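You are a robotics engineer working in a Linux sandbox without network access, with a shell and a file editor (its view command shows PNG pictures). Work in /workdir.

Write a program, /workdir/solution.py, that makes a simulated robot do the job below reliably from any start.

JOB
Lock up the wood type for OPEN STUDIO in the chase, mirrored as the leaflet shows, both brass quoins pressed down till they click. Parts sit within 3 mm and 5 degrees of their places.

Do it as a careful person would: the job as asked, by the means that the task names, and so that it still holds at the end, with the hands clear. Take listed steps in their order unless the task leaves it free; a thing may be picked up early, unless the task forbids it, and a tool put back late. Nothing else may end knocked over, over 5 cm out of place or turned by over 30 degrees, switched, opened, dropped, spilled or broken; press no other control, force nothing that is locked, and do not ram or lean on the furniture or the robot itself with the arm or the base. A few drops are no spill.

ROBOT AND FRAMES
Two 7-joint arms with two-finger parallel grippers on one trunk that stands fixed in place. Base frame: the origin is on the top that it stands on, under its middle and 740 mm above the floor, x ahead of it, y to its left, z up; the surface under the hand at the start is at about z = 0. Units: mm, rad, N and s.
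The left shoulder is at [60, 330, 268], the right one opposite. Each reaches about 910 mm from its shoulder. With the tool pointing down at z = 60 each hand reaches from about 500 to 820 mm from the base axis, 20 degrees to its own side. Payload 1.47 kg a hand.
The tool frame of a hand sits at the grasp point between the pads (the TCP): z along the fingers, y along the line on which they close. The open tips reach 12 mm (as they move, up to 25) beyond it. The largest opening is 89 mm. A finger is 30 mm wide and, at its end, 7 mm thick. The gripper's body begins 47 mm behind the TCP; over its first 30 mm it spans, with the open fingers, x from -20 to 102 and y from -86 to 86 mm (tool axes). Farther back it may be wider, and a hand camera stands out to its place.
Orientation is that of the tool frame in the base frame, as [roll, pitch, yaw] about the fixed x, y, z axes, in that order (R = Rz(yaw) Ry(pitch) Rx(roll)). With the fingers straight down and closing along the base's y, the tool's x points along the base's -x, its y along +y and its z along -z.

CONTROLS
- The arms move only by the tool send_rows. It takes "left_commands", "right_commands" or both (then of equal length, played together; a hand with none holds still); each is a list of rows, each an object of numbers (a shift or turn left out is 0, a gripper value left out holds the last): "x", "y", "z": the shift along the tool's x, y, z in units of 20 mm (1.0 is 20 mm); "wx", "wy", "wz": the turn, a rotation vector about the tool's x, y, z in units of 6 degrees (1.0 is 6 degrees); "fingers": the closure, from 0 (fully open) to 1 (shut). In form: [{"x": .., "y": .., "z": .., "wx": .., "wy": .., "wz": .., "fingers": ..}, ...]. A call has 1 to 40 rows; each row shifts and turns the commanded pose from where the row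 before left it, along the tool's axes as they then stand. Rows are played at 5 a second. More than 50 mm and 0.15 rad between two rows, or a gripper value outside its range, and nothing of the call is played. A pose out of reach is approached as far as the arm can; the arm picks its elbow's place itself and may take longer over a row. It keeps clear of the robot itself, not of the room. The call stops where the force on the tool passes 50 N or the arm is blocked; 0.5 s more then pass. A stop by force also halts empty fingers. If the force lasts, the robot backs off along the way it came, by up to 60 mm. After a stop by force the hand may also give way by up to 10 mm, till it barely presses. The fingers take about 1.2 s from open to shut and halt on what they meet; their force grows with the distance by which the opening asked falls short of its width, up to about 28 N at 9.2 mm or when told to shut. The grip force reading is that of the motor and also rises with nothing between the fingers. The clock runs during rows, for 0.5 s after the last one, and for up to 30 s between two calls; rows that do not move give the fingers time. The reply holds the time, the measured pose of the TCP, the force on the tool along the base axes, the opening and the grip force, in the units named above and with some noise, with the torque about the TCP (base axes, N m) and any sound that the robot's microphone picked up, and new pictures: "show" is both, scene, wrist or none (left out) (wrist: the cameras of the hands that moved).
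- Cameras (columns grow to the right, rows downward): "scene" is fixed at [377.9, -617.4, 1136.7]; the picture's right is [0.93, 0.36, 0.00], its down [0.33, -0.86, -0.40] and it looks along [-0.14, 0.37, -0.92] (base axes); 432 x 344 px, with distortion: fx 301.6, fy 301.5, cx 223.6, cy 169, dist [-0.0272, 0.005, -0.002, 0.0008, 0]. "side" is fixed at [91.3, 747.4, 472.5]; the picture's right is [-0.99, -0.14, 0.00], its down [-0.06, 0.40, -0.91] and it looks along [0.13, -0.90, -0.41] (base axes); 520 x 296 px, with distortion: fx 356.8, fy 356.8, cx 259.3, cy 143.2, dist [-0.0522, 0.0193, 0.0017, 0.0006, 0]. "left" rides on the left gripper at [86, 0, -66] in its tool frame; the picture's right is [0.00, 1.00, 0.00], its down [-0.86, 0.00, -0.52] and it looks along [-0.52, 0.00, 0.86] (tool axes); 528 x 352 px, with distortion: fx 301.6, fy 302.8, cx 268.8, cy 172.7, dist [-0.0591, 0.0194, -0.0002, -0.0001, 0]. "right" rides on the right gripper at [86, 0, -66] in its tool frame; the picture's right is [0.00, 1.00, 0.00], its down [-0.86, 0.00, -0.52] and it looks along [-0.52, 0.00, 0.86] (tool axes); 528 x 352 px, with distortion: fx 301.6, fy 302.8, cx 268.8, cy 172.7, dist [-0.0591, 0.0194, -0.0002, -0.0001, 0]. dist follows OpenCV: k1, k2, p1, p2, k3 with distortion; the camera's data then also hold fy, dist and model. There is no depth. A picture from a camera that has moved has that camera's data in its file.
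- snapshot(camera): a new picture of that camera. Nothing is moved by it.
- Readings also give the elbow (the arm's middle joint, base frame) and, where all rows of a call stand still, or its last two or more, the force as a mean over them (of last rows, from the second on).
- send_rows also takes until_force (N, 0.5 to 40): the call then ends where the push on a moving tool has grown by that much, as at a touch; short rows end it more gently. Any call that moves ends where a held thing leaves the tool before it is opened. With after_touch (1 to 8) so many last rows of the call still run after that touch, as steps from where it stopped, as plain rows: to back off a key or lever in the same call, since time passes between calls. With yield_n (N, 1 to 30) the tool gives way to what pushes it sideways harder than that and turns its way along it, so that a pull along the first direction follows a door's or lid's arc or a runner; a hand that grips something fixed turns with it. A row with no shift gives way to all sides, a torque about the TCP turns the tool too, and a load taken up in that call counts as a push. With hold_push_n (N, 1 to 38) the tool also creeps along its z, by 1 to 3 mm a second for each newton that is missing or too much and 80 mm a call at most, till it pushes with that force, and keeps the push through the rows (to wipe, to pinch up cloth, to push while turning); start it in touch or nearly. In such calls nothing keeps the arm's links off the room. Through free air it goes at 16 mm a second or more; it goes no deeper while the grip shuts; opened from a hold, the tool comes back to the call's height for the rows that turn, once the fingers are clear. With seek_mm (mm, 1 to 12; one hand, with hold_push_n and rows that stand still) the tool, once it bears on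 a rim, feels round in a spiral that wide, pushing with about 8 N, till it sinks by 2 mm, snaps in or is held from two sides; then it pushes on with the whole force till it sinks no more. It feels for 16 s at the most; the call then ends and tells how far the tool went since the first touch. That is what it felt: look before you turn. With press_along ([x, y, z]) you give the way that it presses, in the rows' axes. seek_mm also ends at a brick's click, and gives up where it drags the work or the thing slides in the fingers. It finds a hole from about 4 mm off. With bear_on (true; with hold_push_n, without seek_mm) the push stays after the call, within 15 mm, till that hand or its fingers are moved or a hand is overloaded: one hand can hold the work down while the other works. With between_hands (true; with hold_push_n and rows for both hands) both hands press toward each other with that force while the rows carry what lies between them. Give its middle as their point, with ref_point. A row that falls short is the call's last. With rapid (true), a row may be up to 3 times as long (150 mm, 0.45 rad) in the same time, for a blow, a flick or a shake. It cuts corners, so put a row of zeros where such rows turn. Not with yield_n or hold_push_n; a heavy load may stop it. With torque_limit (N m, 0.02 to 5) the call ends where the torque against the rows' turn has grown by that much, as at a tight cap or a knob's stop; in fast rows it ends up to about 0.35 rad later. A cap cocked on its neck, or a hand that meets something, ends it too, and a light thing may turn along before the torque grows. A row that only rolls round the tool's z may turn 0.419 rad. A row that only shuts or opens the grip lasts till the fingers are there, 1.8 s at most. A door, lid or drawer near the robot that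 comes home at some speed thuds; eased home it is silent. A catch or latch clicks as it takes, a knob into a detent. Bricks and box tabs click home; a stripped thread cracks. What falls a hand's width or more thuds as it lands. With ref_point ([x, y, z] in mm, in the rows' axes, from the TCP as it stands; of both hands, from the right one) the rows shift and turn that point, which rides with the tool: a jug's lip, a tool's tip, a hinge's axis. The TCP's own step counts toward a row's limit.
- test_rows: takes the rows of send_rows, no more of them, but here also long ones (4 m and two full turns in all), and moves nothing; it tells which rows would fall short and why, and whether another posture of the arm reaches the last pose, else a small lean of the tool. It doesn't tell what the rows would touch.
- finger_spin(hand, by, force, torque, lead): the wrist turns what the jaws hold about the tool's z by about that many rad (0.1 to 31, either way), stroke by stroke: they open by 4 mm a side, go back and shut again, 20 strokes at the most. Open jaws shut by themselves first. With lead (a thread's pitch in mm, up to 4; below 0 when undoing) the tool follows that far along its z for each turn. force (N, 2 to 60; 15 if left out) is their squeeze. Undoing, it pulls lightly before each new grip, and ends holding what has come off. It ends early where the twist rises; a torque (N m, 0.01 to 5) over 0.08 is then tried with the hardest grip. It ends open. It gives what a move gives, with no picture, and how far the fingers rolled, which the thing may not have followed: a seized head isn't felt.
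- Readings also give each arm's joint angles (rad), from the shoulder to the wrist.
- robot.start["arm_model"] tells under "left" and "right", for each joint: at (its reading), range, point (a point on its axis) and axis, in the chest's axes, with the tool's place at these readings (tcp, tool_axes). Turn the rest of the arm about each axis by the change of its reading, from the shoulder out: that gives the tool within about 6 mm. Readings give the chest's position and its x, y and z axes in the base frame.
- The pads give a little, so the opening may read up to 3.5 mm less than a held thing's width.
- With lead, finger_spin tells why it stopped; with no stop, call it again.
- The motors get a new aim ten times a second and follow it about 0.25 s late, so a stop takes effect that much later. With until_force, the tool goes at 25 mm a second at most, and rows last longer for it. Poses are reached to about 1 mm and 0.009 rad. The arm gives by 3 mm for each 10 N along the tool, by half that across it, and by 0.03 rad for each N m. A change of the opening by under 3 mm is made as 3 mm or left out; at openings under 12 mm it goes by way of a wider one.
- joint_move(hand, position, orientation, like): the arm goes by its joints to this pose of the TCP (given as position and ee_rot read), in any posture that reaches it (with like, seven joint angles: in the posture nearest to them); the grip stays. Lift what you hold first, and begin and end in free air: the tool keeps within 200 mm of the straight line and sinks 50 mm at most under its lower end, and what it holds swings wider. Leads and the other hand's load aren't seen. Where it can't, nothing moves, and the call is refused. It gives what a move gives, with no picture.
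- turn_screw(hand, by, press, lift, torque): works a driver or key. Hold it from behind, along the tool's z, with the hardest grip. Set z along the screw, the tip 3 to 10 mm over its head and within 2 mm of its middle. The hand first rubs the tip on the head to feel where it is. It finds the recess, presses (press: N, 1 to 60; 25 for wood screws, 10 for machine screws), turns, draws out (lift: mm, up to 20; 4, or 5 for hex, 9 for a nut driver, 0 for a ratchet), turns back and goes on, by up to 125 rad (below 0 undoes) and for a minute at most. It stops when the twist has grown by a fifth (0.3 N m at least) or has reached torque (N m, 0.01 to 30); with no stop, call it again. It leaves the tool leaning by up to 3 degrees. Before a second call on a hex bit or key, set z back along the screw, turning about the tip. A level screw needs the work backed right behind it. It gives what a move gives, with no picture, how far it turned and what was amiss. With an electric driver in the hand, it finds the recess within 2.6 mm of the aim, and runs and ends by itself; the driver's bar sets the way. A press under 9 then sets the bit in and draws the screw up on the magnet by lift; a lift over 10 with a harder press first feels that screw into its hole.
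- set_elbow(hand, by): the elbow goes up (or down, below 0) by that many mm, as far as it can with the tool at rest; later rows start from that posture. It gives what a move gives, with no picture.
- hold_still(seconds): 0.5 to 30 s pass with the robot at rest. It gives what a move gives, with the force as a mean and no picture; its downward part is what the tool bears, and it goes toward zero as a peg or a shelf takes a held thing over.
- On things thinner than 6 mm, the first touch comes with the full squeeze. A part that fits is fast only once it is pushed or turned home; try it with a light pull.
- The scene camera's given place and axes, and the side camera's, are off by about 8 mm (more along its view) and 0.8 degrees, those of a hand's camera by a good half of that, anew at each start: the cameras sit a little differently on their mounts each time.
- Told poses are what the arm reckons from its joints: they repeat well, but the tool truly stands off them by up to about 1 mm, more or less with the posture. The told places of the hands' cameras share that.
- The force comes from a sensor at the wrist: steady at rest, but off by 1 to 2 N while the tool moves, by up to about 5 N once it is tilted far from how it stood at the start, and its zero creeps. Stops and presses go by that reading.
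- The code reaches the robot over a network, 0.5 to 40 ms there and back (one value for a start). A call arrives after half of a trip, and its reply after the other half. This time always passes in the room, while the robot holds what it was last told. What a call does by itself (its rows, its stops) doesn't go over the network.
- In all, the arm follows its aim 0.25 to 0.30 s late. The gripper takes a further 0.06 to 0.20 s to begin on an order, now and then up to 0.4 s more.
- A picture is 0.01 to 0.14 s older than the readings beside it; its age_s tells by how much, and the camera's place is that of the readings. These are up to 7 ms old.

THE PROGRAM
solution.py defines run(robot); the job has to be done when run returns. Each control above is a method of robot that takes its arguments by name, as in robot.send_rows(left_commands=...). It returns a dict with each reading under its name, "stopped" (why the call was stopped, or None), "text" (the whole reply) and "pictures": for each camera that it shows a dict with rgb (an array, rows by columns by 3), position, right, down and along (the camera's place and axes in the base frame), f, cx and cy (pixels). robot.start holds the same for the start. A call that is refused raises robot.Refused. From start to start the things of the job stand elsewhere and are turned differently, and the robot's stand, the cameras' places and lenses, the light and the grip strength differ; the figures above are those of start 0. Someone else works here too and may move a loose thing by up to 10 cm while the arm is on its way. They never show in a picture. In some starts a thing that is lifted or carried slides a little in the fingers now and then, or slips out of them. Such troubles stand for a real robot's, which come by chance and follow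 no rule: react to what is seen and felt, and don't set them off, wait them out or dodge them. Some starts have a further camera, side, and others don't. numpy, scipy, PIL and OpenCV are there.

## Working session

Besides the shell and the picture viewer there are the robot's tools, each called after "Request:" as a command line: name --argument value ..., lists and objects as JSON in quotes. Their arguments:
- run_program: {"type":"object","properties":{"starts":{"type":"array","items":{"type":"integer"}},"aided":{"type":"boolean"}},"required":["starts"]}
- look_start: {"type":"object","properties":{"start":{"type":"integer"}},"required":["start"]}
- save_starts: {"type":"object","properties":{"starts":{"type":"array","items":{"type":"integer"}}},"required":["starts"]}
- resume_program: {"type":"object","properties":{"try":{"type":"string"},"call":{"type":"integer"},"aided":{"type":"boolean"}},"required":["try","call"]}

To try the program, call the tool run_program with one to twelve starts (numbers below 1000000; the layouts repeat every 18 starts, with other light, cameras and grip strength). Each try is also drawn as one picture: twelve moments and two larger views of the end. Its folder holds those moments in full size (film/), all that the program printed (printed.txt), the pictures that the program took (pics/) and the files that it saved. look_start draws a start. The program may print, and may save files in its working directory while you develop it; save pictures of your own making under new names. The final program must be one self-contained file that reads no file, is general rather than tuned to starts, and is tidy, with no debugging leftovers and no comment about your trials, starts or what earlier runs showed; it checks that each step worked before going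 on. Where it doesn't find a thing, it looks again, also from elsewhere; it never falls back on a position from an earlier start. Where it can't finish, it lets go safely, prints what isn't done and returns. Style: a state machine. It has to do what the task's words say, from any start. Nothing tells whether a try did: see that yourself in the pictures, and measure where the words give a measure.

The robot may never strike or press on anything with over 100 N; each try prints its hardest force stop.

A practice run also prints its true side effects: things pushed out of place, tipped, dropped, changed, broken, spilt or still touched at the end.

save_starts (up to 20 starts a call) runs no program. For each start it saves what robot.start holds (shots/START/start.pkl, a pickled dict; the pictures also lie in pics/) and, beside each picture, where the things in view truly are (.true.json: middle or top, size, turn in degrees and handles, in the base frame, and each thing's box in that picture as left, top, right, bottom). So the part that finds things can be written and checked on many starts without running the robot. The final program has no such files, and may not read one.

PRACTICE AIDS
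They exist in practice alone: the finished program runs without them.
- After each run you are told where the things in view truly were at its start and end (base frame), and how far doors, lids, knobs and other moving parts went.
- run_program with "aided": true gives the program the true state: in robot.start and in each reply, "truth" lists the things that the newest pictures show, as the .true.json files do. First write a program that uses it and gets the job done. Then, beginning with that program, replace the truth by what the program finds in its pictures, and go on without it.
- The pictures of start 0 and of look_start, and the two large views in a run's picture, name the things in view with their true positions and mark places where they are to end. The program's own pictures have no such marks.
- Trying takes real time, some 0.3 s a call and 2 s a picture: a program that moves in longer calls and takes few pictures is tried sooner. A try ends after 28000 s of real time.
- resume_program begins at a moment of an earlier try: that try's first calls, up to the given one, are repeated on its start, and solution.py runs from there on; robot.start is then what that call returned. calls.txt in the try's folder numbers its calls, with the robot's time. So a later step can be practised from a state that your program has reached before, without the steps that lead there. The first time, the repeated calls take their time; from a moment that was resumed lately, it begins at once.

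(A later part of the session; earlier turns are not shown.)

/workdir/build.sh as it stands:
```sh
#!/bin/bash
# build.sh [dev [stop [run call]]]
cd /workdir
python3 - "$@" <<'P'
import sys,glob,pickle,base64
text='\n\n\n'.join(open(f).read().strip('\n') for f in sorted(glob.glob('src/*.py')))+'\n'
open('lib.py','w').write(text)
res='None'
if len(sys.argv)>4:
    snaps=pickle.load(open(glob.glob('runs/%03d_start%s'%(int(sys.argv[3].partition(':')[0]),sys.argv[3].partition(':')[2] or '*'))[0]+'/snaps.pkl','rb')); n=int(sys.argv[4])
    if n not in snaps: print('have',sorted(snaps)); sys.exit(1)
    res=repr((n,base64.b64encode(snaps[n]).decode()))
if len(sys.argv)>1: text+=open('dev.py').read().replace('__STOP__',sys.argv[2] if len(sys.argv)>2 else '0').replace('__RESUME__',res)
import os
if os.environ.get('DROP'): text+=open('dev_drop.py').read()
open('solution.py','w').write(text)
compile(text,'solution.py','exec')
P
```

```bash
cd /workdir && DROP=1 ./build.sh dev 0 && cat dev_drop.py | head -50
```

```text
MOST_TROUBLES = 25
DROPS = []
_rng = np.random.default_rng()
_follow2 = Hand.follow
def _inject(self, path, opening=None, **o):
    b = JOB.bench
    if self.load and 'show' in o and len(path) > 2 and JOB.slot not in DROPS and b.on_stone(path[-1][:3, 3]) and len(DROPS) < 9:
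        if _rng.random() < (0.12 if b.slots.index(JOB.slot) < 5 else 0.35 if JOB.slot.kind.glyph else 0.65):
            ks = [k for k, p in enumerate(path[:-1]) if STONE.placed(b.chase).gap(p[:3, 3] * (1, 1, 0) + 10 * Z) < 15]
            if ks:
                DROPS.append(JOB.slot); k = int(_rng.choice(ks))
                first = max(0, k - 30)
                if first: _follow2(self, path[:first])
                rows = rows_along(self.target, path[first:k + 2]); rows[k - first]['fingers'] = float(np.clip(1 - (self.width + 22) / OPEN, 0, 1))
                self.read(self.robot.send_rows(**{f'{self.name}_commands': rows})); self.aim = self.told
                _follow2(self, [self.target], min(OPEN, self.load.kind.extent(self.load.pose)[1] + 22))
                self.reply['stopped'] = f'INJECTED {self.load.kind.name}'
                return False
    return _follow2(self, path, opening, **o)
Hand.follow = _inject
_rummage = Bench.rummage
RUM = []
def _r(self, views, kind, near):
    RUM.append(dict(n=JOB.robot.n, kind=kind.name, near=near, poses=[v.pose for v in views], parts=[(p.kind.name, p.pose) for p in self.parts()], log=len(LOG)))
    pickle.dump(RUM, open('rum.pkl', 'wb'))
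    t = time.process_time(); _rummage(self, views, kind, near); print(f'  rummaged in {time.process_time() - t:.0f} s')
Bench.rummage = _r
```

Request:
run_program --starts '[38,24,12,40]' --aided true

```text
start 38: the program ran to its end; ended at 1729 s after 937 calls; force stops 0; side effects: none; picture: runs/031_start38/film.png
truly, at the start (base frame, mm): star block middle [150.0, 499.0, 12.0], turned 13.0 degrees; letter o block middle [226.0, -131.0, 12.0], turned 81.0 degrees; letter p block middle [223.0, 274.0, 12.0], turned -39.0 degrees; letter e block middle [261.0, -413.0, 12.0], turned 78.0 degrees; letter n block middle [484.0, 206.0, 12.0], turned -127.0 degrees; star block middle [254.0, -287.0, 12.0], turned -120.0 degrees; letter s block middle [126.0, -130.0, 12.0], turned 85.0 degrees; letter t block middle [314.0, 519.0, 12.0], turned -80.0 degrees; letter u block middle [434.0, -214.0, 12.0], turned -178.0 degrees; letter d block middle [159.0, 148.0, 12.0], turned 66.0 degrees; letter i block middle [240.0, -200.0, 12.0], turned -96.0 degrees; letter o block middle [40.0, 213.0, 12.0], turned -166.0 degrees; thin reglet middle [346.0, 428.0, 6.0], turned 13.0 degrees; long spacing bar middle [462.0, -107.0, 9.0], turned 45.0 degrees; short spacing bar middle [475.0, 343.0, 9.0], turned 86.0 degrees; short quoin middle [352.0, -192.0, 8.0], turned 20.0 degrees
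truly, at the end (base frame, mm): star block middle [369.0, 130.0, 32.0], turned -90.0 degrees; letter o block middle [369.0, 20.0, 32.0], turned 90.0 degrees; letter p block middle [369.0, 49.0, 32.0], turned -90.0 degrees; letter e block middle [369.0, 75.0, 32.0], turned -90.0 degrees; letter n block middle [369.0, 103.0, 32.0], turned -90.0 degrees; star block middle [369.0, -6.0, 32.0], turned -90.0 degrees; letter s block middle [307.0, -2.0, 32.0], turned 90.0 degrees; letter t block middle [307.0, 25.0, 32.0], turned -90.0 degrees; letter u block middle [307.0, 53.0, 32.0], turned -90.0 degrees; letter d block middle [307.0, 83.0, 32.0], turned -90.0 degrees; letter i block middle [307.0, 104.0, 32.0], turned 90.0 degrees; letter o block middle [307.0, 126.0, 32.0], turned -90.0 degrees; thin reglet middle [338.0, 62.0, 29.0], turned 90.0 degrees; long spacing bar middle [273.0, 63.0, 29.0], turned 90.0 degrees; short spacing bar middle [338.0, 150.0, 29.0], turned 0.0 degrees; short quoin middle [338.0, 168.0, 31.0], turned 90.0 degrees
SET_IN: the left hand stopped on its way: INJECTED star
PICK: the jaws did not close on the P
SET_IN: the right hand stopped on its way: INJECTED E
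PICK: the left hand could not rise: stopped in row 6 (left hand): the held thing left the tool; the commanded pose is now the measured one
SET_IN: the left hand stopped on its way: INJECTED T
SET_IN: the right hand stopped on its way: INJECTED D
SET_IN: the right hand stopped on its way: INJECTED I
SET_IN: the left hand stopped on its way: INJECTED O
APPROACH: the left hand finds no way to [ 251. -126.  129.]
SET_ASIDE: the O met something on its way down
SET_ASIDE: the O met something on its way down
SET_IN: the left hand stopped on its way: INJECTED long bar
SET_IN: the left hand stopped on its way: INJECTED short bar
PICK: the left hand could not rise: stopped in row 6 (left hand): the held thing left the tool; the commanded pose is now the measured one
END calls 937 pics 145 clock 1729 wall 1269 cpu 194 troubles 16

start 24: the program ran to its end; ended at 1515 s after 799 calls; force stops 0; side effects: none; picture: runs/031_start24/film.png
truly, at the start (base frame, mm): star block middle [191.0, 372.0, 12.0], turned 82.0 degrees; letter o block middle [164.0, -214.0, 12.0], turned -107.0 degrees; letter p block middle [205.0, 436.0, 12.0], turned -83.0 degrees; letter e block middle [280.0, -238.0, 12.0], turned 126.0 degrees; letter n block middle [295.0, 370.0, 12.0], turned -82.0 degrees; star block middle [392.0, -178.0, 12.0], turned 95.0 degrees; letter s block middle [142.0, 138.0, 12.0], turned -45.0 degrees; letter t block middle [298.0, 631.0, 12.0], turned 20.0 degrees; letter u block middle [271.0, -23.0, 12.0], turned -57.0 degrees; letter d block middle [122.0, 207.0, 12.0], turned -86.0 degrees; letter i block middle [348.0, 7.0, 12.0], turned -97.0 degrees; letter o block middle [558.0, 511.0, 12.0], turned 67.0 degrees; thin reglet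 middle [395.0, 586.0, 6.0], turned -60.0 degrees; long spacing bar middle [105.0, -86.0, 9.0], turned 172.0 degrees; short spacing bar middle [432.0, 429.0, 9.0], turned 107.0 degrees; short quoin middle [331.0, -138.0, 8.0], turned 94.0 degrees
truly, at the end (base frame, mm): star block middle [369.0, 94.0, 32.0], turned 90.0 degrees; letter o block middle [306.0, 226.0, 32.0], turned -90.0 degrees; letter p block middle [369.0, 149.0, 32.0], turned -90.0 degrees; letter e block middle [369.0, 175.0, 32.0], turned -90.0 degrees; letter n block middle [369.0, 203.0, 32.0], turned -90.0 degrees; star block middle [369.0, 230.0, 32.0], turned 90.0 degrees; letter s block middle [307.0, 98.0, 32.0], turned -90.0 degrees; letter t block middle [306.0, 125.0, 32.0], turned -90.0 degrees; letter u block middle [306.0, 153.0, 32.0], turned -90.0 degrees; letter d block middle [306.0, 183.0, 32.0], turned -90.0 degrees; letter i block middle [306.0, 204.0, 32.0], turned -90.0 degrees; letter o block middle [369.0, 120.0, 32.0], turned 90.0 degrees; thin reglet middle [338.0, 162.0, 29.0], turned 90.0 degrees; long spacing bar middle [273.0, 163.0, 29.0], turned 90.0 degrees; short spacing bar middle [337.0, 250.0, 29.0], turned 0.0 degrees; short quoin middle [338.0, 268.0, 31.0], turned 90.0 degrees
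SET_IN: the left hand stopped on its way: INJECTED P
SET_IN: the right hand stopped on its way: INJECTED reglet
SET_IN: the right hand stopped on its way: INJECTED U
PICK: the jaws did not close on the D
SET_IN: the right hand stopped on its way: INJECTED D
SET_IN: the right hand stopped on its way: INJECTED long bar
SET_IN: the long bar cannot go in as it is held
SET_IN: the left hand stopped on its way: INJECTED short bar
INSERT: the left hand stopped on its way: INJECTED short quoin
END calls 799 pics 123 clock 1515 wall 1153 cpu 189 troubles 9

start 12: the program ran to its end; ended at 1412 s after 747 calls; force stops 0; side effects: none; picture: runs/031_start12/film.png
truly, at the start (base frame, mm): star block middle [546.0, 454.0, 12.0], turned -102.0 degrees; letter o block middle [523.0, -133.0, 12.0], turned -145.0 degrees; letter p block middle [186.0, 229.0, 12.0], turned -153.0 degrees; letter e block middle [281.0, -46.0, 12.0], turned -127.0 degrees; letter n block middle [153.0, 402.0, 12.0], turned -35.0 degrees; star block middle [208.0, 139.0, 12.0], turned 168.0 degrees; letter s block middle [222.0, -194.0, 12.0], turned 84.0 degrees; letter t block middle [398.0, 404.0, 12.0], turned -15.0 degrees; letter u block middle [356.0, -356.0, 12.0], turned 83.0 degrees; letter d block middle [263.0, 345.0, 12.0], turned 82.0 degrees; letter i block middle [398.0, -176.0, 12.0], turned 54.0 degrees; letter o block middle [312.0, 539.0, 12.0], turned -10.0 degrees; thin reglet middle [515.0, 207.0, 6.0], turned -80.0 degrees; long spacing bar middle [500.0, -23.0, 9.0], turned -172.0 degrees; short spacing bar middle [483.0, 368.0, 9.0], turned 90.0 degrees; short quoin middle [194.0, -25.0, 8.0], turned 128.0 degrees
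truly, at the end (base frame, mm): star block middle [419.0, 180.0, 32.0], turned -90.0 degrees; letter o block middle [419.0, 70.0, 32.0], turned -90.0 degrees; letter p block middle [419.0, 99.0, 32.0], turned -90.0 degrees; letter e block middle [419.0, 125.0, 32.0], turned -90.0 degrees; letter n block middle [419.0, 153.0, 32.0], turned -90.0 degrees; star block middle [419.0, 44.0, 32.0], turned -90.0 degrees; letter s block middle [356.0, 48.0, 32.0], turned 90.0 degrees; letter t block middle [356.0, 75.0, 32.0], turned -90.0 degrees; letter u block middle [356.0, 103.0, 32.0], turned -90.0 degrees; letter d block middle [356.0, 133.0, 32.0], turned -90.0 degrees; letter i block middle [356.0, 154.0, 32.0], turned 90.0 degrees; letter o block middle [356.0, 176.0, 32.0], turned -90.0 degrees; thin reglet middle [387.0, 112.0, 29.0], turned 90.0 degrees; long spacing bar middle [322.0, 112.0, 29.0], turned -90.0 degrees; short spacing bar middle [387.0, 200.0, 29.0], turned -180.0 degrees; short quoin middle [388.0, 218.0, 31.0], turned -90.0 degrees
SET_IN: the left hand stopped on its way: INJECTED star
SET_IN: the left hand stopped on its way: INJECTED star
PICK: the right hand could not rise: stopped in row 6 (right hand): the held thing left the tool; the commanded pose is now the measured one
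SET_IN: the right hand stopped on its way: INJECTED U
SET_IN: the right hand stopped on its way: INJECTED long bar
SET_IN: the left hand stopped on its way: INJECTED short bar
PICK: the fingers met something above the long quoin
APPROACH: the left hand finds no way to [123. 563. 128.]
PICK: the left hand could not rise: stopped in row 6 (left hand): the held thing left the tool; the commanded pose is now the measured one
END calls 747 pics 122 clock 1412 wall 1082 cpu 186 troubles 9

start 40: the program ran to its end; ended at 1521 s after 834 calls; force stops 0; side effects: none; picture: runs/031_start40/film.png
truly, at the start (base frame, mm): star block middle [260.0, 230.0, 12.0], turned -108.0 degrees; letter o block middle [517.0, -289.0, 12.0], turned -43.0 degrees; letter p block middle [295.0, 497.0, 12.0], turned 142.0 degrees; letter e block middle [527.0, -137.0, 12.0], turned -128.0 degrees; letter n block middle [102.0, 190.0, 12.0], turned -164.0 degrees; star block middle [389.0, -332.0, 12.0], turned 162.0 degrees; letter s block middle [228.0, -180.0, 12.0], turned 144.0 degrees; letter t block middle [373.0, 498.0, 12.0], turned -172.0 degrees; letter u block middle [299.0, -182.0, 12.0], turned -51.0 degrees; letter d block middle [412.0, 264.0, 12.0], turned 164.0 degrees; letter i block middle [521.0, -211.0, 12.0], turned 1.0 degrees; letter o block middle [408.0, 353.0, 12.0], turned -173.0 degrees; thin reglet middle [536.0, 192.0, 6.0], turned 103.0 degrees; long spacing bar middle [102.0, -148.0, 9.0], turned -31.0 degrees; short spacing bar middle [594.0, 347.0, 9.0], turned 53.0 degrees; short quoin middle [400.0, -202.0, 8.0], turned 38.0 degrees
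truly, at the end (base frame, mm): star block middle [419.0, -56.0, 32.0], turned -90.0 degrees; letter o block middle [419.0, -30.0, 32.0], turned -90.0 degrees; letter p block middle [419.0, -1.0, 32.0], turned -90.0 degrees; letter e block middle [419.0, 25.0, 32.0], turned -90.0 degrees; letter n block middle [419.0, 53.0, 32.0], turned -90.0 degrees; star block middle [419.0, 80.0, 32.0], turned -90.0 degrees; letter s block middle [357.0, -52.0, 32.0], turned 90.0 degrees; letter t block middle [357.0, -25.0, 32.0], turned -90.0 degrees; letter u block middle [357.0, 3.0, 32.0], turned -90.0 degrees; letter d block middle [357.0, 33.0, 32.0], turned -90.0 degrees; letter i block middle [357.0, 54.0, 32.0], turned 90.0 degrees; letter o block middle [356.0, 76.0, 32.0], turned 90.0 degrees; thin reglet middle [388.0, 12.0, 29.0], turned -90.0 degrees; long spacing bar middle [323.0, 12.0, 29.0], turned 90.0 degrees; short spacing bar middle [387.0, 100.0, 29.0], turned 0.0 degrees; short quoin middle [388.0, 118.0, 31.0], turned -90.0 degrees
PICK: the jaws did not close on the P
SET_IN: the right hand stopped on its way: INJECTED reglet
SET_IN: the left hand stopped on its way: INJECTED S
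APPROACH: the left hand finds no way to [ 235. -248.  131.]
SET_IN: the left hand stopped on its way: INJECTED U
SET_ASIDE: the U met something on its way down
SET_ASIDE: the left hand finds no way to [ 336. -211.   85.]
SET_IN: the left hand stopped on its way: INJECTED O
SET_IN: the left hand stopped on its way: INJECTED long bar
INSERT: the left hand stopped on its way: INJECTED long quoin
INSERT: the right hand stopped on its way: INJECTED short quoin
END calls 834 pics 126 clock 1521 wall 1162 cpu 156 troubles 11
```

```bash
cd /workdir && grep -c snap runs/031_*/out.txt; grep "not done" runs/031_*/out.txt; grep -B5 -A6 "could not rise" runs/031_start38/out.txt runs/031_start12/out.txt | cut -c1-230 | sed 's/runs.031_//; s/out.txt//'
```

```text
runs/031_start12/out.txt:2
runs/031_start24/out.txt:2
runs/031_start38/out.txt:2
runs/031_start40/out.txt:2
start38/-  forme star(-0.5,0.0,0.1|0.84) reglet(0.0,0.0,0.1|0.88) S(0.0,0.0,0.2|0.85) off [ 0.  -0.5  0. ]
start38/-#369 t=711 APPROACH T [left]
start38/-  T at [314.8 517.5  11.5] up [ 0. -0.  1.] score 0.93 left w50.0 o66.0 lean 0 rest False q [ 81. -28. -44. 154. -25.  50. -43.] -> PICK
start38/-#371 t=717 PICK T [left]
start38/-    #375 send_rows left t=725.7 at [314.1, 523.8, 89.7] F [-1.0, 0.4, 0.3] w 32.0 stopped in row 6 (left hand): the held thing left the tool  
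start38/:PICK: the left hand could not rise: stopped in row 6 (left hand): the held thing left the tool; the commanded pose is now the measured one
start38/-#375 t=726 RECOVER T [left]
start38/-#378 t=728 RUMMAGE T [left]
start38/-  found T[313.2 526.1  11.5] up[0.0, -0.0, 1.0]:0.94
start38/-#382 t=731 APPROACH T [left]
start38/-  T at [313.3 526.3  11.5] up [ 0. -0.  1.] score 0.94 left w50.0 o66.0 lean 0 rest False q [ 83. -28. -45. 153. -25.  50. -42.] -> PICK
start38/-#384 t=733 PICK T [left]
--
start38/-    #819 send_rows left t=1499.6 at [537.0, 368.4, 24.3] F [-1.7, 0.9, 0.8] w 56.0 stopped in row 13 (left hand): TOUCH  
start38/-#821 t=1503 APPROACH long quoin [left]
start38/-  long quoin at [529.5 350.9  11. ] up [-0. -0.  1.] score 0.89 left w15.400000000000004 o31.400000000000006 lean 0 rest False q [ 108.  -66.  -84.  119.  -66.   84. -113.] -> PICK
start38/-#823 t=1511 PICK long quoin [left]
start38/-    #827 send_rows left t=1518.7 at [529.8, 350.5, 90.0] F [-1.3, 0.7, 0.0] w 0.0 stopped in row 6 (left hand): the held thing left the tool  
start38/:PICK: the left hand could not rise: stopped in row 6 (left hand): the held thing left the tool; the commanded pose is now the measured one
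start38/-#827 t=1519 RECOVER long quoin [left]
start38/-#830 t=1521 RUMMAGE long quoin [left]
start38/-    #833 set_elbow left t=1523.6 at [529.3, 350.8, 120.0] F [-1.1, 1.1, 0.4] w 0.0   [-128.  -15.  123.  125.   17.   47.  145.]
start38/-  found long quoin[530.8 352.   11. ] up[0.0, 0.0, 1.0]:0.83
start38/-#835 t=1526 APPROACH long quoin [left]
start38/-  long quoin at [529.6 352.6  11. ] up [0. 0. 1.] score 0.89 left w15.400000000000004 o31.400000000000006 lean 0 rest False q [ 128.  -12. -124.  124.  -13.   50. -147.] -> PICK
--
start12/-#368 t=662 APPROACH U [left]
start12/-    #371 joint_move left t=670.1 at [208.7, 701.2, 201.4] F [0.1, -0.1, 0.4] w 88.8   [-69. -11.   0. 133.   0.  58. -37.]
start12/-  U at [ 355.9 -356.7   11.5] up [0. 0. 1.] score 0.89 right w50.0 o66.0 lean 0 rest False q [-46. -34.  41. 158.  28.  52.  69.] -> PICK
start12/-#373 t=673 PICK U [right]
start12/-    #377 send_rows right t=680.9 at [356.0, -359.6, 88.7] F [0.1, -0.2, 0.4] w 36.7 stopped in row 6 (right hand): the held thing left the tool  
start12/:PICK: the right hand could not rise: stopped in row 6 (right hand): the held thing left the tool; the commanded pose is now the measured one
start12/-#377 t=681 RECOVER U [right]
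start12/-#380 t=683 RUMMAGE U [right]
start12/-  found U[ 354.8 -356.9   11.5] up[0.0, 0.0, 1.0]:0.91
start12/-#384 t=686 APPROACH U [right]
start12/-  U at [ 354.8 -357.    11.5] up [0. 0. 1.] score 0.89 right w50.0 o66.0 lean 0 rest False q [-45. -34.  41. 158.  28.  52.  70.] -> PICK
start12/-#386 t=688 PICK U [right]
--
start12/-  long quoin at [441.5 619.7  11. ] up [0. 0. 1.] score 0.88 left w56.0 o72.0 lean 150 rest True q [115.  15. -67. 133. -26.  39. -81.] -> CHOOSE
start12/-#662 t=1255 APPROACH long quoin [left]
start12/-  long quoin at [440.2 619.5  11. ] up [ 0. -0.  1.] score 0.95 left w15.400000000000004 o31.400000000000006 lean 0 rest False q [111.  57. -91. 118.  59.  76. 117.] -> PICK
start12/-#664 t=1264 PICK long quoin [left]
start12/-    #668 send_rows left t=1271.0 at [440.8, 618.5, 97.4] F [0.1, -0.1, 0.2] w 0.0 stopped in row 6 (left hand): the held thing left the tool  
start12/:PICK: the left hand could not rise: stopped in row 6 (left hand): the held thing left the tool; the commanded pose is now the measured one
start12/-#668 t=1271 RECOVER long quoin [left]
start12/-#671 t=1273 RUMMAGE long quoin [left]
start12/-    #674 set_elbow left t=1275.7 at [441.1, 619.0, 127.8] F [0.1, -0.3, 0.1] w 0.0   [ -91.   15.   56.  123.  -17.   49. -145.]
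start12/-  found long quoin[460.9 603.6   7.7] up[-1.0, 0.0, -0.0]:0.84
start12/-#676 t=1278 APPROACH long quoin [left]
start12/-  long quoin at [461.  603.4   7.7] up [-1.  0. -0.] score 0.89 left w56.0 o72.0 lean 30 rest True q [ 53.  27. -37. 105.  41.  78.  36.] -> PICK
```

```bash
cd /workdir && ./build.sh dev 0 && rm -rf src_031 && cp -r src src_031 && grep -c INJECTED solution.py
```

```text
0
```

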